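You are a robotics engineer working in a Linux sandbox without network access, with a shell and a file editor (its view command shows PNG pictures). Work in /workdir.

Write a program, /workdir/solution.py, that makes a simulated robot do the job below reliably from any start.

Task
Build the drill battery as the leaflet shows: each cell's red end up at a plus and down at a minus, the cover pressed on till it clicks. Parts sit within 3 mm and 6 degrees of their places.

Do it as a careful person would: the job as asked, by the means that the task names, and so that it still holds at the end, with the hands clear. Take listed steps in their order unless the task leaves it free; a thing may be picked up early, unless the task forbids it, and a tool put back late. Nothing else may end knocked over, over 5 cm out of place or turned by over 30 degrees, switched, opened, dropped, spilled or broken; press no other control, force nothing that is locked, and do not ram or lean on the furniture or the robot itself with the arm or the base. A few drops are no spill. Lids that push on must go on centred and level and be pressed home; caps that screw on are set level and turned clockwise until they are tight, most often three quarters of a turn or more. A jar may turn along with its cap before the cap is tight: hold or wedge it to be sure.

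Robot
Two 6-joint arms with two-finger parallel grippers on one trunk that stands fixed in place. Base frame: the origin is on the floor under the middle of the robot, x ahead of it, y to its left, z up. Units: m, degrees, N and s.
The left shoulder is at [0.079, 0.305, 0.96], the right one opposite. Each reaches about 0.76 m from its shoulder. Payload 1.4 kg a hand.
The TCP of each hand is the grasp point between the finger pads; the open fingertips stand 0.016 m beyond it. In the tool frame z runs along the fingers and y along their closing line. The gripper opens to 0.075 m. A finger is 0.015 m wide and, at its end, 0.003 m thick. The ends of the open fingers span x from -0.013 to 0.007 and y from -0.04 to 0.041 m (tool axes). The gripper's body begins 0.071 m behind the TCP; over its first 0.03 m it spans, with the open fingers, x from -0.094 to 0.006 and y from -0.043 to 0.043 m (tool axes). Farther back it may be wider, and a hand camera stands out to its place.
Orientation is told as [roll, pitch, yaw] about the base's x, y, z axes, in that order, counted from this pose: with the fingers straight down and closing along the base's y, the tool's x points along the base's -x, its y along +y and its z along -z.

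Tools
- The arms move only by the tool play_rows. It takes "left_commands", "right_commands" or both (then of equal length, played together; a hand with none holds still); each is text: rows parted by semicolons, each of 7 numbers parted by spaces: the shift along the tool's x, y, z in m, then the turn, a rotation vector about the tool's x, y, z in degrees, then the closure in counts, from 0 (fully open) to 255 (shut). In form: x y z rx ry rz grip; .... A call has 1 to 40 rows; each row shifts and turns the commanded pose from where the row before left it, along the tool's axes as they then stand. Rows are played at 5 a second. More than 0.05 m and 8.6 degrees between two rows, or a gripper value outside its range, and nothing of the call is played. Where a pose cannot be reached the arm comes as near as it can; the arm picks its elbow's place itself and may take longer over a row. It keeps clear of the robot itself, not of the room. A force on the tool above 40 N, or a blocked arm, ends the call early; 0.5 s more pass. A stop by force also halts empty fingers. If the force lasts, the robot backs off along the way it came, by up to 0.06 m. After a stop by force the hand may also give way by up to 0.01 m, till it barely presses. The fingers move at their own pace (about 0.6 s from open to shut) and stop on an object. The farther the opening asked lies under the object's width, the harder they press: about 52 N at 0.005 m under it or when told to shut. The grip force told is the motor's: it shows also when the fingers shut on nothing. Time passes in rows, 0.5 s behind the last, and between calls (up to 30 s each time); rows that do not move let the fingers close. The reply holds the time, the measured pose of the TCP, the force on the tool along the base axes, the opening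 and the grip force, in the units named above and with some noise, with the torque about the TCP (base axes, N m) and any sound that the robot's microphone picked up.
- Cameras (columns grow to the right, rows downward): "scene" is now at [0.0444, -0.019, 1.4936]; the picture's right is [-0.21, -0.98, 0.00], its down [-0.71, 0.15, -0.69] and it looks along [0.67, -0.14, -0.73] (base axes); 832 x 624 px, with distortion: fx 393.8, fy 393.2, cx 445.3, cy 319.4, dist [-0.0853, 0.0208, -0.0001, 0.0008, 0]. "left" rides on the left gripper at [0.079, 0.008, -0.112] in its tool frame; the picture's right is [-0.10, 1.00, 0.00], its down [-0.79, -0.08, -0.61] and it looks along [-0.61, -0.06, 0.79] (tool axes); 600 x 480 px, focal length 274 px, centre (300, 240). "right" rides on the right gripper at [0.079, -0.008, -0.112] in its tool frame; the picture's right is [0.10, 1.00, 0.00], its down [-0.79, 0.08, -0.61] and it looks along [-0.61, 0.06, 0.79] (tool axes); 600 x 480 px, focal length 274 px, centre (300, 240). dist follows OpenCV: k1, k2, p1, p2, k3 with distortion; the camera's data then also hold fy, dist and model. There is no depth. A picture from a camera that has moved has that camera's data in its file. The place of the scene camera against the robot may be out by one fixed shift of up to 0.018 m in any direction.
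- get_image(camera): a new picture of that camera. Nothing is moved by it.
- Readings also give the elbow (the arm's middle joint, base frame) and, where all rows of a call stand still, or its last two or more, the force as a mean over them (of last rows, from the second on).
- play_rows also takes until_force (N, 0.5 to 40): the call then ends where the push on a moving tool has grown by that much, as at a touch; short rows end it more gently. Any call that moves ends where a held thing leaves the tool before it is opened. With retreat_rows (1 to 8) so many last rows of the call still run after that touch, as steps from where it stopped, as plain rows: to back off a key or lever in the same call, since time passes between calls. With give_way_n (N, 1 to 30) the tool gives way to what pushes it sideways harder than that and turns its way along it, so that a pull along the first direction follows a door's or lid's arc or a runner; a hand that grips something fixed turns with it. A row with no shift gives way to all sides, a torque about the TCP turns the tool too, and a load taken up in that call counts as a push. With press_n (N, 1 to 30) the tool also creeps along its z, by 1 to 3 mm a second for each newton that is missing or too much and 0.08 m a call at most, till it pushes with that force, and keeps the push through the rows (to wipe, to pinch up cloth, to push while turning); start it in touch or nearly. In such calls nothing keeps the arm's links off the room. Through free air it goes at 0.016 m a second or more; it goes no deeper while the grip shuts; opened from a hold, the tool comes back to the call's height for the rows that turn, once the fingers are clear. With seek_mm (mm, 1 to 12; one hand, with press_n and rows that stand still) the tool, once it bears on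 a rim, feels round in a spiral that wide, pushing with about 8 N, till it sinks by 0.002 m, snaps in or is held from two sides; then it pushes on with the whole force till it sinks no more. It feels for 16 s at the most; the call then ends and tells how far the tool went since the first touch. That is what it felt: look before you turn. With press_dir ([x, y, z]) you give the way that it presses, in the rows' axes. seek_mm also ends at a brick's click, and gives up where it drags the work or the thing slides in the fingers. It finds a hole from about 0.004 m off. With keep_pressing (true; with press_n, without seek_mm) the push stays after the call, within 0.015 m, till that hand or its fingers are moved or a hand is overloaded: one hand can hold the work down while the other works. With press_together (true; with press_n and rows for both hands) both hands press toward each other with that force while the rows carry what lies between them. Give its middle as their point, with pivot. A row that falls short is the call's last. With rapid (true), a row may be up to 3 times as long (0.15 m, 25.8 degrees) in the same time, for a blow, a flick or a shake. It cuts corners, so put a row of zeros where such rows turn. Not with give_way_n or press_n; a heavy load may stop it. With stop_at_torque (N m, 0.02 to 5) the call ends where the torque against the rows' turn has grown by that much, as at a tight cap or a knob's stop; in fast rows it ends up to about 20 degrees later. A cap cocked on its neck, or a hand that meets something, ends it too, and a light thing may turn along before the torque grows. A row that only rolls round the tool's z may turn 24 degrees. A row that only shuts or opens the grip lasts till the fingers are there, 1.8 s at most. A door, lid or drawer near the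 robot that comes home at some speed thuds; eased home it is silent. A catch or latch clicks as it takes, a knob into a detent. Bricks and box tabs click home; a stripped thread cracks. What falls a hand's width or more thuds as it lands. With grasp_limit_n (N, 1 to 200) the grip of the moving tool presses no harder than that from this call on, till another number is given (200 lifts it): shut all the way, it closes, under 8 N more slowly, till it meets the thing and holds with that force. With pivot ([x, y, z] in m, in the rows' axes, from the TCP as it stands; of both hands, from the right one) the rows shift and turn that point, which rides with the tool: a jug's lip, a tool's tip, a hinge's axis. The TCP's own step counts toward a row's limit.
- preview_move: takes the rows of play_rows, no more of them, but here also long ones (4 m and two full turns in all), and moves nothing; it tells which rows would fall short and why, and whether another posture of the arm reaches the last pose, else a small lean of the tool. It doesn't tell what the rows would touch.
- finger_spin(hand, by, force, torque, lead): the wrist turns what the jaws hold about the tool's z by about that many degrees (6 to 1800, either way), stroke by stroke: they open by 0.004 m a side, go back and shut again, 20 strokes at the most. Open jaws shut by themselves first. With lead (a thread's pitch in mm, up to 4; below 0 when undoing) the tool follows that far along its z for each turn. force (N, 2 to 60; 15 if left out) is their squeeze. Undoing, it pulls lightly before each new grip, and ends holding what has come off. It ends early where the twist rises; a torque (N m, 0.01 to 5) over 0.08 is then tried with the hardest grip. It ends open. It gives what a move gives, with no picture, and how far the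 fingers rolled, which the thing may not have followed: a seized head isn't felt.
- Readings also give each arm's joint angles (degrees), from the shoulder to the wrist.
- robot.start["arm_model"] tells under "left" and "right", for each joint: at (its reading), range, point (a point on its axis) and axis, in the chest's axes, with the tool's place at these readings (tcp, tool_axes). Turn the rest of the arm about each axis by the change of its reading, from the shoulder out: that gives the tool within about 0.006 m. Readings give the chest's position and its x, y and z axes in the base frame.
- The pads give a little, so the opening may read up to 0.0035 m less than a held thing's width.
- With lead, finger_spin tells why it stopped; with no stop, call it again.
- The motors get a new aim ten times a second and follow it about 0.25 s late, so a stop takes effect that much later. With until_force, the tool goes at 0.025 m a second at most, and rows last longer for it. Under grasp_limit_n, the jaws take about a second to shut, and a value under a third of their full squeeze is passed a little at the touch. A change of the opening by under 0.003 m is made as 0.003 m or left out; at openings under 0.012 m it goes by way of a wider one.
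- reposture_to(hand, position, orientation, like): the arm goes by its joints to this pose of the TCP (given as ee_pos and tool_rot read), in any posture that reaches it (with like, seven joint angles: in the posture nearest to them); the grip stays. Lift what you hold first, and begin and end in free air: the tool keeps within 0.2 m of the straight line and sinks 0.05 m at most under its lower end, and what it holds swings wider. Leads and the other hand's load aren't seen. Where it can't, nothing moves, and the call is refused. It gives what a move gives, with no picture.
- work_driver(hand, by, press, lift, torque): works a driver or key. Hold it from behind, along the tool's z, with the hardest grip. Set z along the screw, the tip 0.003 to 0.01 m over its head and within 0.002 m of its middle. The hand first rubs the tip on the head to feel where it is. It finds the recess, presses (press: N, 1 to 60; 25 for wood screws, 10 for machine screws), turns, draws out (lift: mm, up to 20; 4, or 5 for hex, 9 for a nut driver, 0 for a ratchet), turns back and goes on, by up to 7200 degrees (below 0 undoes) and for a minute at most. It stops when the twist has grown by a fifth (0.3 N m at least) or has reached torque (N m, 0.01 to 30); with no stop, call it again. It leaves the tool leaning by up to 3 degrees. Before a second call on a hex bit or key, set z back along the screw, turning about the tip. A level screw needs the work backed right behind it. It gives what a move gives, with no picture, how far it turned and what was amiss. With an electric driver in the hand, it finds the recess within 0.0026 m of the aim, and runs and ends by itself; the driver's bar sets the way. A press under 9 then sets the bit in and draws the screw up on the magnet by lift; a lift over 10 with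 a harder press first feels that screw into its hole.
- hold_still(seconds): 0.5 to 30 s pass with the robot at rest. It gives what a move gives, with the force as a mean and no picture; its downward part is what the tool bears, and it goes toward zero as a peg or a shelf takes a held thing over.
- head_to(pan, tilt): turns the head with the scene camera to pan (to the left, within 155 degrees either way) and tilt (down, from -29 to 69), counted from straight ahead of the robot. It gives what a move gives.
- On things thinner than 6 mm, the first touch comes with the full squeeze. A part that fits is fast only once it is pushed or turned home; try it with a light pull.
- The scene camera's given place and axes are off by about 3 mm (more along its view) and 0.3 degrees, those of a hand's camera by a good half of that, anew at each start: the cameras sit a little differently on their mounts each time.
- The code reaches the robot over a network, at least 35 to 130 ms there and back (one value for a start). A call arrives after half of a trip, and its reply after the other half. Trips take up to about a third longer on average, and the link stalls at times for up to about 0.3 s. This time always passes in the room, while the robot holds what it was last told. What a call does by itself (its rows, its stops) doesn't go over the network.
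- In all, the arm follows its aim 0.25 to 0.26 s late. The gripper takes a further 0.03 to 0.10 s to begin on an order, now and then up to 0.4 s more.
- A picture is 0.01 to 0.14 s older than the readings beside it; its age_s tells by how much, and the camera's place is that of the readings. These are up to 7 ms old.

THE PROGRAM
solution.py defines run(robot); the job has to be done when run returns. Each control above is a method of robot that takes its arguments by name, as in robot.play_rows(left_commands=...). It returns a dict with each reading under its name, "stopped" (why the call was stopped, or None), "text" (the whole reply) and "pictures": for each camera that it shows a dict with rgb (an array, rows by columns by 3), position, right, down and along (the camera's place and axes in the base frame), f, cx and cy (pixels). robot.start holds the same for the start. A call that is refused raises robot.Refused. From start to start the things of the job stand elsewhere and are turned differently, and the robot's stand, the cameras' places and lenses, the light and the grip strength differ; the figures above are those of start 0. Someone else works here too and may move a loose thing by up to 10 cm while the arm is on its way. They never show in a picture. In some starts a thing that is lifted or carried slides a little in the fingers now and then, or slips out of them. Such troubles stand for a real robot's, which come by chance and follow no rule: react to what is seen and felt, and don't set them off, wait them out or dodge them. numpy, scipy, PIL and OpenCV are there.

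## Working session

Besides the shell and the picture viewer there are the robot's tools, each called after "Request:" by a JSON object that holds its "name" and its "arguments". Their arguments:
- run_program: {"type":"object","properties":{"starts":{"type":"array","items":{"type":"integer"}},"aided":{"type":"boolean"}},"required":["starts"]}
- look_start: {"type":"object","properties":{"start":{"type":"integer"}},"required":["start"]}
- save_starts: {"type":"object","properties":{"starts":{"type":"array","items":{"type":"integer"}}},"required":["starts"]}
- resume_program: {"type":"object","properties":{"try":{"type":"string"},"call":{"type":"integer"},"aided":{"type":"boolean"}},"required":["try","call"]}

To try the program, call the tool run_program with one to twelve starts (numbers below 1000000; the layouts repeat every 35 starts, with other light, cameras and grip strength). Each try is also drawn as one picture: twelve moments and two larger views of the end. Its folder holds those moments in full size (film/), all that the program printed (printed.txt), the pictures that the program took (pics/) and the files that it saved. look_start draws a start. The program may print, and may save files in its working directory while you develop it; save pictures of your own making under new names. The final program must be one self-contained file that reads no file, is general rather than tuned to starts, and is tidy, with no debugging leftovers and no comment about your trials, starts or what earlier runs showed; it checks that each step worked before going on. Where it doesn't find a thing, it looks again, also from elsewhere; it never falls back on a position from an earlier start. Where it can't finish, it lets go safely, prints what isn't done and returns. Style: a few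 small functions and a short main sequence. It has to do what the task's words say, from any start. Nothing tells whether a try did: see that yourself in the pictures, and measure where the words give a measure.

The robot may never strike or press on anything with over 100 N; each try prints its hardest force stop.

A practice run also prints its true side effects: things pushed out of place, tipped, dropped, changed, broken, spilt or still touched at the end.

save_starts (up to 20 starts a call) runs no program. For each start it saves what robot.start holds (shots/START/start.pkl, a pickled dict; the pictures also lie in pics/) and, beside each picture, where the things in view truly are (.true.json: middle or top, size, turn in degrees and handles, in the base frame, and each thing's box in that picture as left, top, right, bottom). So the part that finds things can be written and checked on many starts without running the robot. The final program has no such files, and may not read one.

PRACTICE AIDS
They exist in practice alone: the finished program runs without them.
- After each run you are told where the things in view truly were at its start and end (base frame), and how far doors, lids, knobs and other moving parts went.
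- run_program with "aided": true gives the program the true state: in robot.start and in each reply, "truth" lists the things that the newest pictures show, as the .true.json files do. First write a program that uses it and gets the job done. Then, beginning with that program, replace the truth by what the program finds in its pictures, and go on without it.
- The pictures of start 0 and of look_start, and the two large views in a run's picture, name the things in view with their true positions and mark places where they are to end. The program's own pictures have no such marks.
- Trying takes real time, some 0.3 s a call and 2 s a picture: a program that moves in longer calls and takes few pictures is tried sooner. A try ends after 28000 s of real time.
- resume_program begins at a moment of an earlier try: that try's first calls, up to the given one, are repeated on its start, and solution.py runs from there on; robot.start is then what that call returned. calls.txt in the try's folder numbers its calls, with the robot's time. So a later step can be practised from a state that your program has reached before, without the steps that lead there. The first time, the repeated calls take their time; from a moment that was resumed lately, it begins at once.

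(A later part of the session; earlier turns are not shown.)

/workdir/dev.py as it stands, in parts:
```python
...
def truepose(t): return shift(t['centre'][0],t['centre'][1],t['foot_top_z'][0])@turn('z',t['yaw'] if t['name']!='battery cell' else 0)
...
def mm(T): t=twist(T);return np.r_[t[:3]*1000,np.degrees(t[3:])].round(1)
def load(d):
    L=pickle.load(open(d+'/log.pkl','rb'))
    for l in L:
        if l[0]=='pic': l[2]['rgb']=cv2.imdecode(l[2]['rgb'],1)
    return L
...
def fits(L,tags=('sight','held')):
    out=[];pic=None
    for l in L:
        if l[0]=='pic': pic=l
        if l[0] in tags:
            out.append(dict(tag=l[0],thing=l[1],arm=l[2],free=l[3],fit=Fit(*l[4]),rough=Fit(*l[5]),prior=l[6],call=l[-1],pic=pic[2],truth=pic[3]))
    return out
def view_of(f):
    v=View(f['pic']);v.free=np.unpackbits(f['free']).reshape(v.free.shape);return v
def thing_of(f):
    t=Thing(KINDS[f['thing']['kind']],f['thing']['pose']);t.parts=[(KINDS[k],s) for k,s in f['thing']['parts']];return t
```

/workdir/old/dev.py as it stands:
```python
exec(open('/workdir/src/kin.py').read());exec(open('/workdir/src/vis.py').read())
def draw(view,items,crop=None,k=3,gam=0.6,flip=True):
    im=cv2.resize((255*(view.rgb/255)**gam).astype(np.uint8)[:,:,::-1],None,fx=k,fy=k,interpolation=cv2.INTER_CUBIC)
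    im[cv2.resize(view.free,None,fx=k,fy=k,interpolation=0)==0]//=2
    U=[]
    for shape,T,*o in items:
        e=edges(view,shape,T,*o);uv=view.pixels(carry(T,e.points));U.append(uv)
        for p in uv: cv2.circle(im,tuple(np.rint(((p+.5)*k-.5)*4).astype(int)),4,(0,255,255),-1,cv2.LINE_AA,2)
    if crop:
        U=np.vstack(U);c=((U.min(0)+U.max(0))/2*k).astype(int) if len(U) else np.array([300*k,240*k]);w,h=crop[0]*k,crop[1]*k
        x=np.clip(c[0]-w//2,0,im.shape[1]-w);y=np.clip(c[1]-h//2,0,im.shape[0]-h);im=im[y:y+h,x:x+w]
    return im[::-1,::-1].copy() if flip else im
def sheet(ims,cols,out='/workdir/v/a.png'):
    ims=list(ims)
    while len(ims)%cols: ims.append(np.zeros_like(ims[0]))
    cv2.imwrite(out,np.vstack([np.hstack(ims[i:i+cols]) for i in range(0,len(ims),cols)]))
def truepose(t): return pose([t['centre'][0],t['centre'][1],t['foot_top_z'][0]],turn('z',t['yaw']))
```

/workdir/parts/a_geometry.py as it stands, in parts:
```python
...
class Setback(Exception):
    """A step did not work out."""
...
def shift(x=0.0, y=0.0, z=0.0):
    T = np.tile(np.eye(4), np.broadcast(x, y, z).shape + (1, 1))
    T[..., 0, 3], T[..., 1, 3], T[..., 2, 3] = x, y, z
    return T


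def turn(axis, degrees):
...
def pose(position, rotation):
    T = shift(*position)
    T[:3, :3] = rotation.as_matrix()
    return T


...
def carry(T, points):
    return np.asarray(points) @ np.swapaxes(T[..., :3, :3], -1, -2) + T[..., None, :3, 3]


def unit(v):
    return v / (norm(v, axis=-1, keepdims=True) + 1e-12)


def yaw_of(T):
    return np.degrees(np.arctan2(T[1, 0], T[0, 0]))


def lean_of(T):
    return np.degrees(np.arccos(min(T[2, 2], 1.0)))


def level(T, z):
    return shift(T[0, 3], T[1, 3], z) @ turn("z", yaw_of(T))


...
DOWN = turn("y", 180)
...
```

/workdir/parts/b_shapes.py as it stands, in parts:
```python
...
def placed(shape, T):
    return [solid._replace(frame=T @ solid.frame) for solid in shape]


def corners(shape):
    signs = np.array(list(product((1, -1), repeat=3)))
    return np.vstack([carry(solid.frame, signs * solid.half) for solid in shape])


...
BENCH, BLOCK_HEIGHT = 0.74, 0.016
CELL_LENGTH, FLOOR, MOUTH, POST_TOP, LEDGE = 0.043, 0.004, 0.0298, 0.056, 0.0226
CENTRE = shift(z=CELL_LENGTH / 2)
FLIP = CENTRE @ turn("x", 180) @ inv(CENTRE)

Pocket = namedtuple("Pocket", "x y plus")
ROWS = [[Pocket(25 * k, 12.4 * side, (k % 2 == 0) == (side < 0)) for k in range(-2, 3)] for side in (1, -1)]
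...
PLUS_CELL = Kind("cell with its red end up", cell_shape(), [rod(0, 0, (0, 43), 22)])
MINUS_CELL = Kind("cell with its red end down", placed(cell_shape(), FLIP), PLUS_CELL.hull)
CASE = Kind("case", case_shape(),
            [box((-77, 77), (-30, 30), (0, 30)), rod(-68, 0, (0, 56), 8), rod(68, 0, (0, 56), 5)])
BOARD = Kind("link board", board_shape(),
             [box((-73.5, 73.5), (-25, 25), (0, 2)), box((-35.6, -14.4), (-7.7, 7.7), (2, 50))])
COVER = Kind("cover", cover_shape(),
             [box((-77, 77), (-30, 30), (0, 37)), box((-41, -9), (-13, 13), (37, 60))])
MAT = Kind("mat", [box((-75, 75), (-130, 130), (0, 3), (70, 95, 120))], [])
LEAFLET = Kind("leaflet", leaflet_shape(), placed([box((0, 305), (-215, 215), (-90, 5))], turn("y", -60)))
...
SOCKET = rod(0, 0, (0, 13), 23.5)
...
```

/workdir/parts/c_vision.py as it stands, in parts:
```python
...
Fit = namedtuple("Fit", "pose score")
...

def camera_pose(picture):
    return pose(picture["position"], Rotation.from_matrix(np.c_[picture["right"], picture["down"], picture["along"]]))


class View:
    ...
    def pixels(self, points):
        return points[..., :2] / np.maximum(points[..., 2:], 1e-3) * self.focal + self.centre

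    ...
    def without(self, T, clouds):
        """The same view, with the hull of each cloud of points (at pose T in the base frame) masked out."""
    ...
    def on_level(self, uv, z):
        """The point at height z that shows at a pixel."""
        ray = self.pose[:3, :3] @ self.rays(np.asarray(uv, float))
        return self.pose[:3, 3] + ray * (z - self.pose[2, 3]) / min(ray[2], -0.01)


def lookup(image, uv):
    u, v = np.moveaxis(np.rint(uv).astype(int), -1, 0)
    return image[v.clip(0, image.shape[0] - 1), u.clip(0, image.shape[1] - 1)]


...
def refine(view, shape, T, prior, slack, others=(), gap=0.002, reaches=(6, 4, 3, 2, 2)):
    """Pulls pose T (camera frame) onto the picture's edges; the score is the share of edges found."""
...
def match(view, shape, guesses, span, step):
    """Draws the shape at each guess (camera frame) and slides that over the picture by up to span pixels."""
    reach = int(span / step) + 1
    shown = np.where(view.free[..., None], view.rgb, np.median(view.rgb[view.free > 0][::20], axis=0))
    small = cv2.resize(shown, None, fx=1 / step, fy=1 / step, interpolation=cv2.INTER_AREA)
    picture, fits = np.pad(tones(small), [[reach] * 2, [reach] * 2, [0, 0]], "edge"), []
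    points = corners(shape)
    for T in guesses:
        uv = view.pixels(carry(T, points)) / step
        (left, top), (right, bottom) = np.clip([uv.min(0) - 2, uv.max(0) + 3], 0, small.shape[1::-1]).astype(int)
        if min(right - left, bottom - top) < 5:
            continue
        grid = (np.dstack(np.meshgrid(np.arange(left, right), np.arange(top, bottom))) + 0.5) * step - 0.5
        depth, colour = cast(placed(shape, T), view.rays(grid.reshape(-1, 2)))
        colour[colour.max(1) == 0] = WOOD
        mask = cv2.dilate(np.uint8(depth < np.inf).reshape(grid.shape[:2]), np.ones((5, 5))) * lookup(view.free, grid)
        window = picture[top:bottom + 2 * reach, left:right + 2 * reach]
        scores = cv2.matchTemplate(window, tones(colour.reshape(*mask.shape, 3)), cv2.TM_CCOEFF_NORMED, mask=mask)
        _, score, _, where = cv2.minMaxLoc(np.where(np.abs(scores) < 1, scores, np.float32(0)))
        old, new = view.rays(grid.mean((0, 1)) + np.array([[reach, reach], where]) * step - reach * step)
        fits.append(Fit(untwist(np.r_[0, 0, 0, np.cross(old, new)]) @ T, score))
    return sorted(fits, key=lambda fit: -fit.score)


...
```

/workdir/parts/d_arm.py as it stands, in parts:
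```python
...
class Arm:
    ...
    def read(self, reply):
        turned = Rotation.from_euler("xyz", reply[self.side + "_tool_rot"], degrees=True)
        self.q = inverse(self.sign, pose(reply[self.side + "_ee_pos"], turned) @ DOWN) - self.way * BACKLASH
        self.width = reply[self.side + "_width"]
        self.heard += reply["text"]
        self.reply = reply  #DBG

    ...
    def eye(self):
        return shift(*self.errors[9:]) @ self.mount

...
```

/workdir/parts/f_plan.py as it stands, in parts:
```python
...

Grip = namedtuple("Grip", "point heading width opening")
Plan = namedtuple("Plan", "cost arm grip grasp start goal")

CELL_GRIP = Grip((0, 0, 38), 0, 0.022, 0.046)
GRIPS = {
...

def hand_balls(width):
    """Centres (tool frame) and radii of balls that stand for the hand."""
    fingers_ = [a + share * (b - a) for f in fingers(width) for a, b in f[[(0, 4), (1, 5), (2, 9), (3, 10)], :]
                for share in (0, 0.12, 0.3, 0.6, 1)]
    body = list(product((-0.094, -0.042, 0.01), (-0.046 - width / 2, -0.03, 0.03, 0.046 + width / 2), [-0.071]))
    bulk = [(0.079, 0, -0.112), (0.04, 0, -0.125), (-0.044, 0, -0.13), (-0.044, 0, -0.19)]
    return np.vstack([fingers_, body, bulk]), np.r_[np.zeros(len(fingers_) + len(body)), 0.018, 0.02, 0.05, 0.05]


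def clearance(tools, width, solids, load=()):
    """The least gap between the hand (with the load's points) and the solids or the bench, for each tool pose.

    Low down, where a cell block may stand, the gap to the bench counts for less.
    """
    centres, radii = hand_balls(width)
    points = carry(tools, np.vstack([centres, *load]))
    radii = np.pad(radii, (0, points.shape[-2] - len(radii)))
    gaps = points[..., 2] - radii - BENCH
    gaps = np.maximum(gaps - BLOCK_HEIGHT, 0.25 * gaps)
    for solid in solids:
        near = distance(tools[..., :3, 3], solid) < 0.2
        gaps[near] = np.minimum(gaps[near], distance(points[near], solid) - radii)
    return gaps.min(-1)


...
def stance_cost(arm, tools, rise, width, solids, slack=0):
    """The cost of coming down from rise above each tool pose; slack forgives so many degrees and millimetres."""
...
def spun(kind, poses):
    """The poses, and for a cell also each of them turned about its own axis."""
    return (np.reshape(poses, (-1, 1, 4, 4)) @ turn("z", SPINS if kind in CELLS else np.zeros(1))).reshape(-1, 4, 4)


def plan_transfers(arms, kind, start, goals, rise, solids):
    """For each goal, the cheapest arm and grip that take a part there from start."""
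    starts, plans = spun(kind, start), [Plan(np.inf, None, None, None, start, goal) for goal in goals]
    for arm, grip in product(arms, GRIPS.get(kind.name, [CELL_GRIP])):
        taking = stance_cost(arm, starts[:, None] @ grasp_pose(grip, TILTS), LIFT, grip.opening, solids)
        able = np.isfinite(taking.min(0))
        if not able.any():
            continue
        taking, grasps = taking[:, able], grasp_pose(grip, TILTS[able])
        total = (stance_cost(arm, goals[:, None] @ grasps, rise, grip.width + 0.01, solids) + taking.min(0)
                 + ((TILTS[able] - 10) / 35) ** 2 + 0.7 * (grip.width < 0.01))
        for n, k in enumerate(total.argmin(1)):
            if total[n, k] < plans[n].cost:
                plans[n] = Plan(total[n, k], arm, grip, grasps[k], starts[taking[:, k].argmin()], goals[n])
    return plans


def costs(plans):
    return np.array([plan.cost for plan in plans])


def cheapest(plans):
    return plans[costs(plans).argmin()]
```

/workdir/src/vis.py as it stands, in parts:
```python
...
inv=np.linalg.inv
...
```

```bash
cd /workdir && cat t18.py; python - <<'E'
p='/workdir/parts/f_plan.py';s=open(p).read()
a=s.index('Grip = namedtuple');b=s.index('def hand_balls')
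s=s[:a]+'''Grip = namedtuple("Grip", "grasps costs width opening")
Plan = namedtuple("Plan", "cost arm grip grasp start goal")

TILTS = np.r_[-45:55:5, 55:66:2.5]
SPINS = np.arange(0, 360, 15)
LIFT = 0.06
TIPS = shift(z=-0.008)


def grip_at(x, z, heading, width, opening):
    """Tool poses in a part's frame, from above at every tilt, with the fingers' ends on a point of the part."""
    grasps = shift(x / 1000, 0, z / 1000) @ turn("z", heading) @ turn("y", -TILTS) @ DOWN @ TIPS
    return Grip(grasps, ((TILTS - 10) / 35) ** 2 + 0.7 * (width < 0.01), width, opening)


GRIPS = {
    CASE.name: [grip_at(0, 19, heading, 0.060, 0.075) for heading in (0, 180)]
    + [grip_at(x, 45, heading, width, 0.032) for x, width in ((-68, 0.008), (68, 0.005)) for heading in SPINS[::2]],
    BOARD.name: [grip_at(-25, 36, heading, 0.021, 0.044) for heading in (90, 270)],
    COVER.name: [grip_at(-25, 52, heading, 0.032, 0.054) for heading in (90, 270)],
}
STANDING_CELL_GRIPS = [grip_at(0, 38, 0, 0.022, 0.046)]
FALLEN_CELL_GRIPS = STANDING_CELL_GRIPS + [
    Grip(CENTRE @ turn("y", np.arange(0, 360, 10)) @ TIPS, np.ones(36), 0.022, 0.046),
    Grip(CENTRE @ turn("x", np.array([90, -90])) @ TIPS, np.ones(2), CELL_LENGTH, 0.064)]


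'''+s[b:]
s=s.replace('''    Low down, where a cell block may stand, the gap to the bench counts for less.
''','''    Low down, where a cell block may stand, the gap to the bench counts for less; fingertips may just brush it.
''').replace("0.25 * gaps)","0.25 * gaps + 0.0015 * (radii == 0))")
a=s.index('def plan_transfers')
s=s[:a]+'''def plan_transfers(arms, kind, start, goals, rise, solids):
    """For each goal, the cheapest arm and grip that take a part there from start."""
    starts, ends = spun(kind, start), spun(kind, goals)
    grips = GRIPS.get(kind.name, STANDING_CELL_GRIPS if upright(start) and upright(goals[0]) else FALLEN_CELL_GRIPS)
    plans = [NO_PLAN] * len(goals)
    for arm, grip in product(arms, grips):
        taking = stance_cost(arm, starts[:, None] @ grip.grasps, LIFT, grip.opening, solids) + grip.costs
        able = np.isfinite(taking.min(0))
        if not able.any():
            continue
        taking, grasps = taking[:, able], grip.grasps[able]
        total = stance_cost(arm, ends[:, None] @ grasps, rise, grip.width + 0.01, solids) + taking.min(0)
        for n, table in enumerate(np.split(total, len(goals))):
            spin, k = np.unravel_index(table.argmin(), table.shape)
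            if table[spin, k] < plans[n].cost:
                first, last = starts[taking[:, k].argmin()], ends[n * len(starts) + spin]
                plans[n] = Plan(table[spin, k], arm, grip, grasps[k], first, last)
    return plans


def costs(plans):
    return np.array([plan.cost for plan in plans])


def plan_relay(arms, cell, goal, rise, stands, solids):
    """The first leg of a cell's best way to the goal.

    That way is straight, or stands the cell on one of the stands first; a fallen one may be laid there before that.
    """
    def legs(start, goals, rise=LIFT):
        return plan_transfers(arms, cell.kind, start, goals, rise, solids)

    plans = legs(cell.pose, [goal], rise) if upright(cell.pose) else [NO_PLAN]
    if plans[0].cost < 3.3 or not len(stands):
        return plans[0]
    onward = costs([legs(stand, [goal], rise)[0] for stand in stands])
    plans += legs(cell.pose, stands)
    rest = np.r_[0.5 * plans[0].cost, onward]
    if not upright(cell.pose):
        stand = stands[onward.argmin()]
        beds = stands[::len(stands) // 5 + 1, None] @ turn("z", SPINS[::2]) @ LYING
        plans += legs(cell.pose, np.vstack(beds))
        rest = np.r_[rest, onward.min() + 0.5 * costs(legs(stand, np.vstack(beds)))]
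    return plans[np.argmin(0.5 * costs(plans) + rest)]
'''
s=s.replace('''Plan = namedtuple("Plan", "cost arm grip grasp start goal")
''','''Plan = namedtuple("Plan", "cost arm grip grasp start goal")
NO_PLAN = Plan(np.inf, None, None, None, None, None)
''')
open(p,'w').write(s)

p='/workdir/parts/a_geometry.py';s=open(p).read()
s=s.replace('''def level(T, z):''','''def upright(T):
    return lean_of(T) < 8


def level(T, z):''').replace("np.arccos(min(T[2, 2], 1.0))","np.arccos(np.clip(T[2, 2], -1, 1))")
open(p,'w').write(s)
p='/workdir/parts/b_shapes.py';s=open(p).read()
s=s.replace('''FLIP = CENTRE @ turn("x", 180) @ inv(CENTRE)
''','''FLIP = CENTRE @ turn("x", 180) @ inv(CENTRE)
LYING = shift(z=0.0112) @ turn("y", 90) @ inv(CENTRE)
''')
open(p,'w').write(s)
E
```

```text
from dev import *
W=pickle.load(open('v/worlds.pkl','rb'))
f=lambda p:'%s%.1f/%d/%d'%(p.arm.side[0],p.cost,-tilt_of(p),p.arm.joints(p.goal@p.grasp)[2]) if p.arm else '--'
class J(Job):
    def take(s,thing,plan):
        print(f(plan),end=' ');s.things.remove(thing);s.t=thing;plan.arm.held=inv(plan.grasp);plan.arm.width=plan.grip.width;return plan.arm
    def set_down(s,arm,goal):
        s.t.pose=goal;s.things.append(s.t);print('->',mm(goal)[[0,1,5]].round(),end=' ')
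    def survey(s): pass
    def lower(s,*a): pass
    press_home=release=lower
    def inspect(s,arm,kind,seat): s.case.parts.append((kind,seat))
for s,w in W.items():
    if len(sys.argv)>1 and str(s) not in sys.argv: continue
    job=J(FakeRobot());job.things=[Thing(KINDS[n],p) for n,p in w]
    job.case,job.board,job.cover=[job.loose(k)[0] for k in (CASE,BOARD,COVER)];t0=time.time()
    print(s,end=': ');job.place_case();print('(%.0fs) |'%(time.time()-t0),end=' ')
    for pocket in ROWS[0]+ROWS[1]: job.fit(PLUS_CELL if pocket.plus else MINUS_CELL,seat_of(pocket))
    print('|',end=' ');job.fit(BOARD,BOARD_SEAT);job.fit(COVER,COVER_SEAT);print('%.0fs'%(time.time()-t0))
```

```bash
cd /workdir && python - <<'E'
p='/workdir/parts/c_vision.py';s=open(p).read()
s=s.replace('''    return sorted(fits, key=lambda fit: -fit.score)
''','''    if not fits:
        raise Setback("a part is out of sight")
    return ranked(fits)
''').replace('''def camera_pose(picture):''','''def ranked(fits):
    return sorted(fits, key=lambda fit: -fit.score)


def camera_pose(picture):''')
open(p,'w').write(s)
E
cat > parts/e_survey.py <<'E'
# ---------------------------------------------------------------- finding things

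ATTITUDES = (CENTRE @ turn("z", 137.5 * np.arange(100))
             @ turn("y", np.degrees(np.arccos(np.linspace(0.99, -0.99, 100)))) @ inv(CENTRE))
TUMBLED = (0.02, 0.02, 0.02, 0.3, 0.3, 0.001)


class Thing:
    """Something on the bench, with the parts fitted to it.

    charted is its pose as the head saw it, for as long as it has not been touched.
    """

    def __init__(self, kind, where=None, charted=None):
        self.kind, self.pose, self.charted, self.parts = kind, where, charted, []

    def hull(self, T):
        return placed(self.kind.hull + [solid for kind, seat in self.parts for solid in placed(kind.hull, seat)], T)

    def shape(self):
        return self.kind.shape + [solid for kind, seat in self.parts for solid in placed(kind.shape, seat)]

    def middle(self):
        return (self.pose @ CENTRE)[:3, 3]


def grounded(view, T, z):
    """Slides a pose in the camera's frame along its ray to height z, and sets it level."""
    return shift(*view.on_level(view.pixels(T[:3, 3]), z)) @ turn("z", yaw_of(view.pose @ T))


def spot(view, shape, z, places, yaws, span, step):
    """Finds one thing that stands at height z, within span pixels of one of the places."""
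    def search(poses, span, step):
        return match(view, shape, inv(view.pose) @ np.array(poses), span, step)

    rough = search([shift(x, y, z) @ turn("z", yaw) for x, y in places for yaw in yaws], span, step)
    closer = [grounded(view, fit.pose, z) @ turn("z", yaw) for fit in rough[:5] for yaw in (-6, -3, 0, 3, 6)]
    if np.ptp(yaws) > 180:
        closer += [T @ turn("z", 180) for T in closer]
    best = search(closer, 3 * step, step // 2)[0]
    return Fit(grounded(view, best.pose, z), best.score)


def colour_balance(view):
    """How red and how green each pixel is, against the picture's usual colour."""
    logs = cv2.GaussianBlur(np.log(view.rgb + 20), (0, 0), 0.8)
    red, green, blue = np.moveaxis(logs - np.median(logs[view.free > 0], axis=0), 2, 0)
    return red - np.maximum(green, blue), green - np.maximum(red, blue)


def green_blots(view, least_area):
    _, _, stats, middles = cv2.connectedComponentsWithStats(np.uint8(colour_balance(view)[1] > 0.16) * view.free)
    return middles[1:][stats[1:, cv2.CC_STAT_AREA] > least_area]


def spot_cells(view, mat):
    """Takes each green blot near the mat for a standing cell, and tells by its top which way up it is."""
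    redness, cells = cv2.dilate(colour_balance(view)[0], np.ones((5, 5))), []
    for uv in green_blots(view, 20):
        x, y, _ = view.on_level(uv, BENCH + 0.026)
        if abs(x - mat.pose[0, 3]) > 0.35 or abs(y - mat.pose[1, 3]) > 0.55:
            continue
        top = view.pixels(carry(inv(view.pose), [(x, y, BENCH + 0.046)]))[0]
        kind, z = PLUS_CELL if lookup(redness, top) > 0.12 else MINUS_CELL, BENCH + 0.002
        fit = match(view, kind.shape + [SOCKET], [inv(view.pose) @ shift(x, y, z)], 4, 1)[0]
        where = shift(*grounded(view, fit.pose, z)[:3, 3])
        cells.append(Thing(kind, where, where))
    return cells


def chart(view, parts):
    """Finds the given parts in the head's picture; returns those found, the leaflet, the mat and the loose cells."""
    places = [(x, 0) for x in np.arange(0.45, 0.8, 0.06)]
    leaflet = Thing(LEAFLET, spot(view, LEAFLET.shape, BENCH, places, [0], 130, 4).pose)
    view = view.without(leaflet.pose @ turn("y", -60), [list(product((0.025, 0.31), (-0.2, 0.2), [0]))])
    x, y, _ = leaflet.pose[:3, 3]
    places, found = [(x - 0.17, y + side) for side in (-0.3, 0, 0.3)], []
    for part in parts:
        fit = spot(view, part.shape(), BENCH + 0.003 * (part.kind is CASE), places, range(0, 360, 15), 100, 2)
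        note("chart", part.kind.name, round(fit.score, 2), mm(fit.pose))  #DBG
        if fit.score > 0.5:
            part.pose = part.charted = fit.pose
            found.append(part)
        if part.kind is CASE and part.pose is not None:
            view = view.without(part.pose, [corners([solid]) for solid in part.hull(np.eye(4))])
    mat = Thing(MAT, spot(view, MAT.shape, BENCH, [(x - 0.12, y)], [0], 80, 2).pose)
    return found + [leaflet, mat] + spot_cells(view, mat)


def find_part(view, part, span, sway):
    """Fits a larger part near its last pose, which may have turned by about sway radians."""
    shape, prior = part.shape(), inv(view.pose) @ part.pose
    rough = match(view, shape, prior @ turn("z", np.arange(-6, 7, 3) if span > 20 else np.zeros(1)), span, 3)[0]
    if rough.score < 0.62:
        places = [part.pose[:2, 3] + offset for offset in product((-0.025, 0, 0.025), repeat=2)]
        wide = spot(view, shape, part.pose[2, 3], places, yaw_of(part.pose) + np.arange(-20, 21, 10), 50, 6)
        note("wide", rough.score, wide.score, mm(inv(part.pose) @ wide.pose))  #DBG
        prior = inv(view.pose) @ wide.pose
        rough = match(view, shape, [prior], 8, 3)[0]
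    fit = refine(view, shape, rough.pose, prior, (0.02, 0.02, 0.02, sway, sway, 0.1))
    note("rough %.2f" % rough.score)  #DBG
    return Fit(fit.pose, fit.score * (rough.score > 0.5))


def fit_cell(view, shape, prior, span, slack, others):
    starts = [prior, match(view, shape, [prior], span, 2)[0].pose]
    return ranked(refine(view, shape, T, prior, slack, others, 0.001) for T in starts)[0]


def find_cell(view, cell, span, others):
    """Fits a cell as it was thought to stand or lie; or any other way, if that explains the picture much better."""
    shape, prior = cell.kind.shape, inv(view.pose) @ cell.pose
    if upright(cell.pose):
        expected = fit_cell(view, shape + [SOCKET], prior, span, (0.02, 0.02, 0.02, 0.005, 0.005, 0.001), others)
    else:
        expected = fit_cell(view, shape, prior, span, TUMBLED, others)
    if expected.score > 0.55:
        return expected
    free = Fit(prior, 0.0)
    for reach in (span + 16, 12):
        starts = [T for T, _ in match(view, shape, free.pose @ ATTITUDES, reach, 2)[:5]]
        free = ranked([free] + [refine(view, shape, T, T, TUMBLED, others, 0.001, (6, 6, 4, 3, 2, 2)) for T in starts])[0]
    note("free %.2f against %.2f, lean %.0f" % (free.score, expected.score, lean_of(view.pose @ free.pose)))  #DBG
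    if free.score < max(expected.score + 0.1, 0.45):
        return expected
    return Fit(free.pose @ turn("z", -yaw_of(inv(prior) @ free.pose)), free.score)


def find_held_cell(view, cell, prior, give, others):
    """Fits a cell between the fingers, where it may have swung. Its distance shows faintly, and may change by give."""
    shape, pads = cell.kind.shape, shift(z=0.038)
    expected = fit_cell(view, shape, prior, 20, (give, 0.01, 0.01, 0.01, 0.01, 0.001), others)
    if expected.score > 0.5:
        return expected
    swings = [prior @ pads @ turn("y", angle) @ inv(pads) for angle in (-30, -18, -7, 7, 18, 30)]
    swung = ranked(fit_cell(view, shape, T, 8, (0.002, 0.002, 0.01, 0.01, 0.1, 0.001), others) for T in swings)[0]
    note("swung %.2f against %.2f" % (swung.score, expected.score), mm(inv(prior) @ swung.pose))  #DBG
    return swung if swung.score > expected.score + 0.1 else expected


def at_rest(T):
    """A cell's pose set plumb about its upper end if it nearly is so, and else kept above the bench."""
    if T[2, 2] < 0:
        return at_rest(T @ FLIP) @ FLIP
    if upright(T):
        top = T @ shift(z=0.038)
        return level(top, top[2, 3] - 0.038)
    return shift(z=max(0, BENCH + 0.011 - (T @ CENTRE)[2, 3])) @ T
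E
cat > t36.py <<'E'
from dev import *
np.set_printoptions(precision=1,suppress=True,linewidth=220)
N=[]
def note(*a): N.append(a)
import dev;dev.note=note
for r in sys.argv[1:]:
    F=fits(load(r));S=[]
    for i,f in enumerate(F):
        if 'cell' not in f['thing']['kind']: continue
        v=view_of(f);th=thing_of(f);N.clear()
        c=carry(f['thing']['pose'] if f['tag']=='sight' else v.pose@f['fit'].pose,[(0,0,.0215)])[0]
        tr=min([t for t in f['truth'] if t['name'].endswith('cell')]+[dict(centre=[9,9,9],tilt=0)],key=lambda t:norm(np.array(t['centre'])-c))
        g=F[i+1] if i+1<len(F) and F[i+1]['call']==f['call'] else None
        others=placed(thing_of(g).shape(),g['fit'].pose) if g else []
        if f['tag']=='sight': th.pose=v.pose@f['prior'];b=find_cell(v,th,40,others)
        else: b=find_held_cell(v,th,f['prior'],0.0004 if g else 0.01,others)
        lean=lean_of(inv(f['prior'])@b.pose);true=min(tr['tilt'],180-tr['tilt'])
        S.append((f['tag']=='sight',b.score,len(N)))
        if lean>3 or true>3 or b.score<0.3: print(r[9:],f['call'],f['tag'],th.kind.name.split()[-1],'true',true,'lean %.0f'%lean,'%.2f'%b.score,*[x for n in N for x in n])
    S=np.array(S)
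    for k in(0,1): print(r[9:],'sight' if k else 'held',(S[:,0]==k).sum(),(100*np.percentile(S[S[:,0]==k,1],[0,10,50,90])).round(),'general',S[S[:,0]==k,2].sum())
E
(python t36.py runs/016_start{0,3,9,10} > v/o1.txt 2>&1 &  python t36.py runs/016_start{11,17,18,4} > v/o2.txt 2>&1; wait); cat v/o1.txt v/o2.txt | cut -c1-170
```

```text
start0 290 held down true 1 lean 0 0.19 swung 0.26 against 0.19 [  3.8   0.   -0.1  -0.1 -10.1  -0. ]
start0 308 held up true 4 lean 5 0.50 swung 0.50 against 0.37 [ 4.5  0.  -0.4  0.1 -5.1  0. ]
start0 312 held up true 6 lean 5 0.50 swung 0.50 against 0.36 [ 4.3  0.1  0.   0.1 -4.7  0. ]
start0 315 held up true 7 lean 5 0.49 swung 0.49 against 0.35 [ 4.2  0.   0.1  0.  -4.6  0. ]
start0 317 held up true 6 lean 5 0.49 swung 0.49 against 0.37 [ 4.6  0.   0.1  0.  -5.   0. ]
start0 321 held up true 6 lean 5 0.50 swung 0.50 against 0.36 [ 4.4  0.   0.2  0.  -5.   0. ]
start0 324 held up true 6 lean 5 0.50 swung 0.50 against 0.38 [ 4.5 -0.1  0.1  0.1 -5.   0. ]
start0 327 held up true 6 lean 5 0.53 swung 0.53 against 0.40 [ 4.9  0.   0.1  0.1 -5.2  0. ]
start0 329 held up true 5 lean 5 0.52 swung 0.52 against 0.40 [ 4.8  0.   0.   0.1 -5.   0. ]
start0 332 held up true 6 lean 5 0.52 swung 0.52 against 0.40 [ 4.7  0.1  0.   0.  -5.   0. ]
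start0 335 held up true 6 lean 5 0.52 swung 0.52 against 0.40 [ 4.7  0.  -0.1  0.  -4.9  0. ]
start0 337 held up true 6 lean 5 0.53 swung 0.53 against 0.41 [ 4.9 -0.  -0.1  0.1 -4.8  0. ]
start0 339 held up true 6 lean 5 0.52 swung 0.52 against 0.40 [ 4.8  0.  -0.1  0.1 -4.8  0. ]
start0 342 held up true 5 lean 5 0.52 swung 0.52 against 0.41 [ 4.8 -0.  -0.1  0.  -4.8  0. ]
start0 345 held up true 6 lean 5 0.53 swung 0.53 against 0.42 [ 4.7  0.  -0.1  0.1 -4.6  0. ]
start0 349 held up true 6 lean 5 0.52 swung 0.52 against 0.40 [ 5.   0.  -0.3  0.1 -4.7  0. ]
start0 351 held up true 5 lean 5 0.52 swung 0.52 against 0.42 [ 5.   0.  -0.3  0.1 -4.7  0. ]
start0 354 held up true 5 lean 5 0.51 swung 0.51 against 0.40 [ 5.   0.1 -0.4  0.1 -4.6  0. ]
start0 357 held up true 5 lean 5 0.53 swung 0.53 against 0.42 [ 5.   0.1 -0.4  0.  -4.6  0. ]
start0 361 held up true 6 lean 4 0.51 swung 0.51 against 0.41 [ 4.6 -0.  -0.5  0.1 -4.2  0. ]
start0 363 held up true 5 lean 0 0.42 swung 0.52 against 0.42 [ 4.7  0.  -0.5  0.1 -4.   0. ]
start0 366 held up true 5 lean 0 0.42 swung 0.51 against 0.42 [ 4.9  0.  -0.6  0.1 -4.3  0. ]
start0 368 held up true 5 lean 0 0.45 swung 0.55 against 0.45 [ 4.7  0.  -0.6  0.1 -3.8  0. ]
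start0 371 held up true 5 lean 0 0.43 swung 0.52 against 0.43 [ 4.6  0.  -0.7  0.1 -3.7  0. ]
start0 373 held up true 4 lean 0 0.42 swung 0.51 against 0.42 [ 5.3  0.  -0.8  0.1 -4.2  0. ]
start0 377 held up true 5 lean 0 0.45 swung 0.53 against 0.45 [ 4.5 -0.  -0.7  0.2 -3.6  0. ]
start0 380 held up true 5 lean 0 0.45 swung 0.53 against 0.45 [ 4.7  0.1 -0.8  0.1 -3.6  0. ]
start0 held 130 [19. 42. 50. 65.] general 82.0
start0 sight 20 [59. 65. 73. 82.] general 0.0
start3 109 sight up true 90 lean 90 0.81 free 0.81 against 0.08, lean 90
start3 115 sight up true 90 lean 90 0.77 free 0.77 against 0.08, lean 91
start3 121 sight up true 90 lean 88 0.74 free 0.74 against 0.10, lean 87
start3 127 sight up true 90 lean 93 0.72 free 0.72 against 0.17, lean 94
start3 133 sight up true 90 lean 91 0.72 free 0.72 against 0.09, lean 92
start3 139 sight up true 90 lean 91 0.74 free 0.74 against 0.09, lean 89
start3 145 sight up true 90 lean 90 0.85 free 0.85 against 0.09, lean 90
start3 held 17 [33. 40. 46. 54.] general 13.0
start3 sight 15 [51. 55. 63. 80.] general 9.0
start9 held 104 [36. 42. 50. 63.] general 51.0
start9 sight 20 [55. 62. 68. 76.] general 0.0
start10 563 sight down true 74 lean 71 0.72 free 0.72 against 0.05, lean 71
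start10 575 sight down true 74 lean 73 0.64 free 0.64 against 0.17, lean 72
start10 587 sight down true 74 lean 72 0.66 free 0.66 against 0.17, lean 72
start10 599 sight down true 74 lean 0 0.11 free 0.27 against 0.11, lean 43
start10 611 sight down true 74 lean 73 0.61 free 0.61 against 0.18, lean 73
start10 623 sight down true 90 lean 90 0.60 free 0.60 against 0.17, lean 90
start10 635 sight down true 74 lean 73 0.79 free 0.79 against 0.05, lean 73
start10 647 sight down true 90 lean 89 0.50 free 0.50 against 0.09, lean 89
start10 held 144 [37. 42. 46. 53.] general 117.0
start10 sight 30 [11. 51. 63. 68.] general 12.0
start11 279 held down true 4 lean 0 0.50
start11 281 held down true 3 lean 4 0.60 swung 0.60 against 0.46 [ 3.2  0.1 -1.   0.  -4.5  0. ]
start11 286 held down true 4 lean 0 0.53
start11 288 held down true 4 lean 0 0.58
start11 290 held down true 4 lean 0 0.47 swung 0.54 against 0.47 [ 2.7  0.2 -0.4  0.1 -4.7  0. ]
start11 292 held down true 4 lean 0 0.51
start11 held 102 [40. 49. 53. 63.] general 21.0
start11 sight 20 [56. 60. 64. 72.] general 0.0
start17 53 held down true 0 lean 0 0.30 swung 0.33 against 0.30 [ 2.4 -0.3 -4.3 -0.   1.7 -0. ]
start17 79 sight down true 22 lean 17 0.64 free 0.64 against 0.18, lean 15
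start17 85 sight down true 22 lean 23 0.64 free 0.64 against 0.20, lean 21
start17 91 sight down true 22 lean 17 0.73 free 0.73 against 0.45, lean 15
start17 93 sight down true 22 lean 18 0.64 free 0.64 against 0.37, lean 16
start17 97 held down true 22 lean 24 0.57 swung 0.57 against 0.35 [-7.   2.2  0.1  0.4 23.7 -0. ]
start17 99 held down true 23 lean 20 0.46 swung 0.46 against 0.26 [-5.2 -0.  -1.1  0.4 20.2  0. ]
start17 101 held down true 23 lean 17 0.42 swung 0.42 against 0.27 [-5.   0.1 -0.5  0.5 17.4  0. ]
start17 103 held down true 23 lean 19 0.49 swung 0.49 against 0.23 [-5.2 -0.1 -1.   0.7 19.3 -0. ]
start17 107 held down true 23 lean 19 0.47 swung 0.47 against 0.28 [-4.8 -0.4 -1.1  0.5 19.   0. ]
start17 255 held down true 4 lean 0 0.47 swung 0.51 against 0.47 [-2.   0.1  0.3  0.1  4.  -0. ]
start17 274 held down true 6 lean 5 0.56 swung 0.56 against 0.44 [-2.8 -0.   0.2  0.   5.2 -0. ]
start17 277 held down true 6 lean 6 0.54 swung 0.54 against 0.42 [-3.8 -0.2  0.8 -0.1  6.5  0. ]
start17 280 held down true 6 lean 6 0.52 swung 0.52 against 0.42 [-3.3 -0.1  0.7 -0.1  5.9  0. ]
start17 283 held down true 6 lean 5 0.55 swung 0.55 against 0.44 [-2.8 -0.1  0.5 -0.1  5.3  0. ]
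start17 286 held down true 5 lean 6 0.56 swung 0.56 against 0.45 [-3.  -0.1  0.5 -0.1  5.8  0. ]
start17 289 held down true 5 lean 6 0.54 swung 0.54 against 0.44 [-3.  -0.1  0.5  0.   5.6 -0. ]
start17 292 held down true 5 lean 6 0.58 swung 0.58 against 0.48 [-3.  -0.1  0.6 -0.1  5.6  0. ]
start17 295 held down true 5 lean 0 0.46 swung 0.55 against 0.46 [-3.  -0.1  0.5 -0.1  6.   0. ]
start17 298 held down true 5 lean 0 0.48 swung 0.57 against 0.48 [-2.9 -0.1  0.4 -0.   5.5  0. ]
start17 301 held down true 5 lean 5 0.58 swung 0.58 against 0.47 [-2.7 -0.   0.4  0.1  5.3 -0. ]
start17 303 held down true 6 lean 0 0.47 swung 0.55 against 0.47 [-2.3 -0.1  0.3  0.   4.7 -0. ]
start17 305 held down true 5 lean 0 0.49 swung 0.57 against 0.49 [-2.8 -0.1  0.5 -0.1  5.2  0. ]
start17 312 held down true 5 lean 6 0.62 swung 0.62 against 0.50 [-3.7 -0.1  0.7 -0.1  6.1  0. ]
start17 400 held down true 5 lean 0 0.55
start17 408 held down true 4 lean 0 0.51
start17 held 108 [30. 46. 54. 58.] general 31.0
start17 sight 16 [52. 56. 64. 70.] general 9.0
start18 held 118 [33. 44. 52. 62.] general 49.0
start18 sight 24 [46. 49. 60. 65.] general 7.0
start4 289 held up true 5 lean 4 0.56 swung 0.56 against 0.44 [-1.8 -0.4 -0.4 -0.3  3.5  0. ]
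start4 held 77 [33. 37. 53. 62.] general 32.0
start4 sight 22 [55. 58. 66. 73.] general 0.0
```

```bash
cd /workdir && cat > t37.py <<'E'
from dev import *
np.set_printoptions(precision=2,suppress=True,linewidth=220)
R=[]
for r in sys.argv[2:]:
    F=fits(load(r))
    for i,f in enumerate(F):
        if 'cell' not in f['thing']['kind'] or f['tag']!='held': continue
        v=view_of(f);th=thing_of(f);prior=f['prior']
        c=carry(v.pose@f['fit'].pose,[(0,0,.0215)])[0]
        tr=min([t for t in f['truth'] if t['name'].endswith('cell')]+[dict(centre=[9,9,9],tilt=0)],key=lambda t:norm(np.array(t['centre'])-c))
        g=F[i+1] if i+1<len(F) and F[i+1]['call']==f['call'] else None
        if not g or i%4>1: continue
        others=placed(thing_of(g).shape(),g['fit'].pose)
        shape,pads=th.kind.shape,shift(z=0.038)
        e=fit_cell(v,shape,prior,20,(0.0004,0.01,0.01,0.01,0.01,0.001),others)
        s=ranked(fit_cell(v,shape,prior@pads@turn('y',a)@inv(pads),8,(0.002,0.002,0.01,0.01,0.1,0.001),others) for a in(-18,-6,6,18))[0]
        cs=[t for t in f['truth'] if t['name'].endswith('case')]
        if not cs: continue
        true=carry(inv(truepose(cs[0])),[tr['centre']])[0];out=unit((inv(g['fit'].pose))[:3,3]-true)*[-1,-1,0];out=unit(out)
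        err=[(carry(inv(g['fit'].pose)@x.pose,[(0,0,.0215)])[0]-true)*1000 for x in(e,s)]
        R.append([min(tr['tilt'],180-tr['tilt']),e.score,s.score,mm(inv(prior)@s.pose)[4],lean_of(inv(g['fit'].pose)@e.pose),lean_of(inv(g['fit'].pose)@s.pose),err[0]@out,err[1]@out,err[0][2],err[1][2],th.kind is PLUS_CELL])
np.save(sys.argv[1],np.array(R))
E
(python t37.py v/r1.npy runs/016_start{0,1,9,10,6} &  python t37.py v/r2.npy runs/016_start{11,17,18,4,7,13}; wait); python - <<'E'
import numpy as np
np.set_printoptions(precision=2,suppress=True,linewidth=220)
R=np.vstack([np.load('/workdir/v/r%d.npy'%k) for k in(1,2)]);P=[2,10,50,90,98]
for lo,hi in((0,1),(2,2),(3,3),(4,7)):
  for up in(0,1):
    A=R[(R[:,0]>=lo)&(R[:,0]<=hi)&(R[:,10]==up)]
    if len(A): print(lo,hi,'up',up,len(A),'gain',np.percentile(A[:,2]-A[:,1],P),'swing',np.percentile(A[:,3],P),'\n     out err tight',np.percentile(A[:,6],P),'swung',np.percentile(A[:,7],P),'z',np.percentile(A[:,8],P))
E
```

```text
0 1 up 0 192 gain [-0.01 -0.    0.    0.02  0.05] swing [-1.4  -0.49  0.4   1.8   3.52] 
     out err tight [-3.08 -2.11 -1.18 -0.17  0.43] swung [-3.29 -1.94 -0.72  1.82  2.9 ] z [-0.75 -0.31  0.64  1.43  2.35]
0 1 up 1 210 gain [-0.04 -0.02 -0.    0.01  0.05] swing [-3.16 -2.7  -1.3   1.32  2.88] 
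     out err tight [-3.37 -2.23 -1.37 -0.41  0.08] swung [-4.11 -2.68  0.7   2.13  3.07] z [-0.59 -0.15  0.47  1.2   1.57]
2 2 up 0 28 gain [-0.   -0.    0.01  0.04  0.11] swing [-2.04 -1.17 -0.1   2.13  4.33] 
     out err tight [-2.6  -2.25 -0.76 -0.12  0.63] swung [-2.56 -2.   -0.59  0.78  1.52] z [-0.77 -0.18  0.48  1.43  1.61]
2 2 up 1 35 gain [-0.03 -0.02  0.    0.02  0.05] swing [-3.2  -2.56 -1.    3.7   5.6 ] 
     out err tight [-2.98 -2.7  -1.07  0.08  2.18] swung [-4.06 -2.53  0.17  2.56  3.02] z [-0.75 -0.62  0.15  0.55  0.93]
3 3 up 0 8 gain [-0.01 -0.    0.01  0.06  0.12] swing [-3.88 -1.81  2.4   4.    4.  ] 
     out err tight [-2.32 -1.38 -0.74 -0.62 -0.56] swung [-1.4  -1.34 -1.13  0.17  1.25] z [-0.83 -0.44  0.23  0.92  1.34]
3 3 up 1 2 gain [-0.01 -0.    0.03  0.06  0.06] swing [-1.37 -1.26 -0.7  -0.14 -0.03] 
     out err tight [-1.92 -1.84 -1.44 -1.03 -0.95] swung [-2.34 -2.18 -1.4  -0.62 -0.46] z [-0.4  -0.34 -0.05  0.24  0.3 ]
4 7 up 0 9 gain [0.03 0.07 0.09 0.11 0.12] swing [-4.65 -4.46  5.2   5.78  6.04] 
     out err tight [-2.64 -1.65 -0.25  0.21  0.23] swung [-2.31 -1.65 -0.9  -0.38 -0.31] z [-0.02  0.06  0.31  0.74  1.74]
4 7 up 1 16 gain [0.07 0.08 0.11 0.13 0.13] swing [-5.   -4.95 -4.45 -3.85 -3.66] 
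     out err tight [-4.31 -3.99 -3.6  -2.87 -2.18] swung [-1.63 -1.54 -0.83  0.13  0.46] z [-1.09 -0.3   0.35  0.75  1.07]
```

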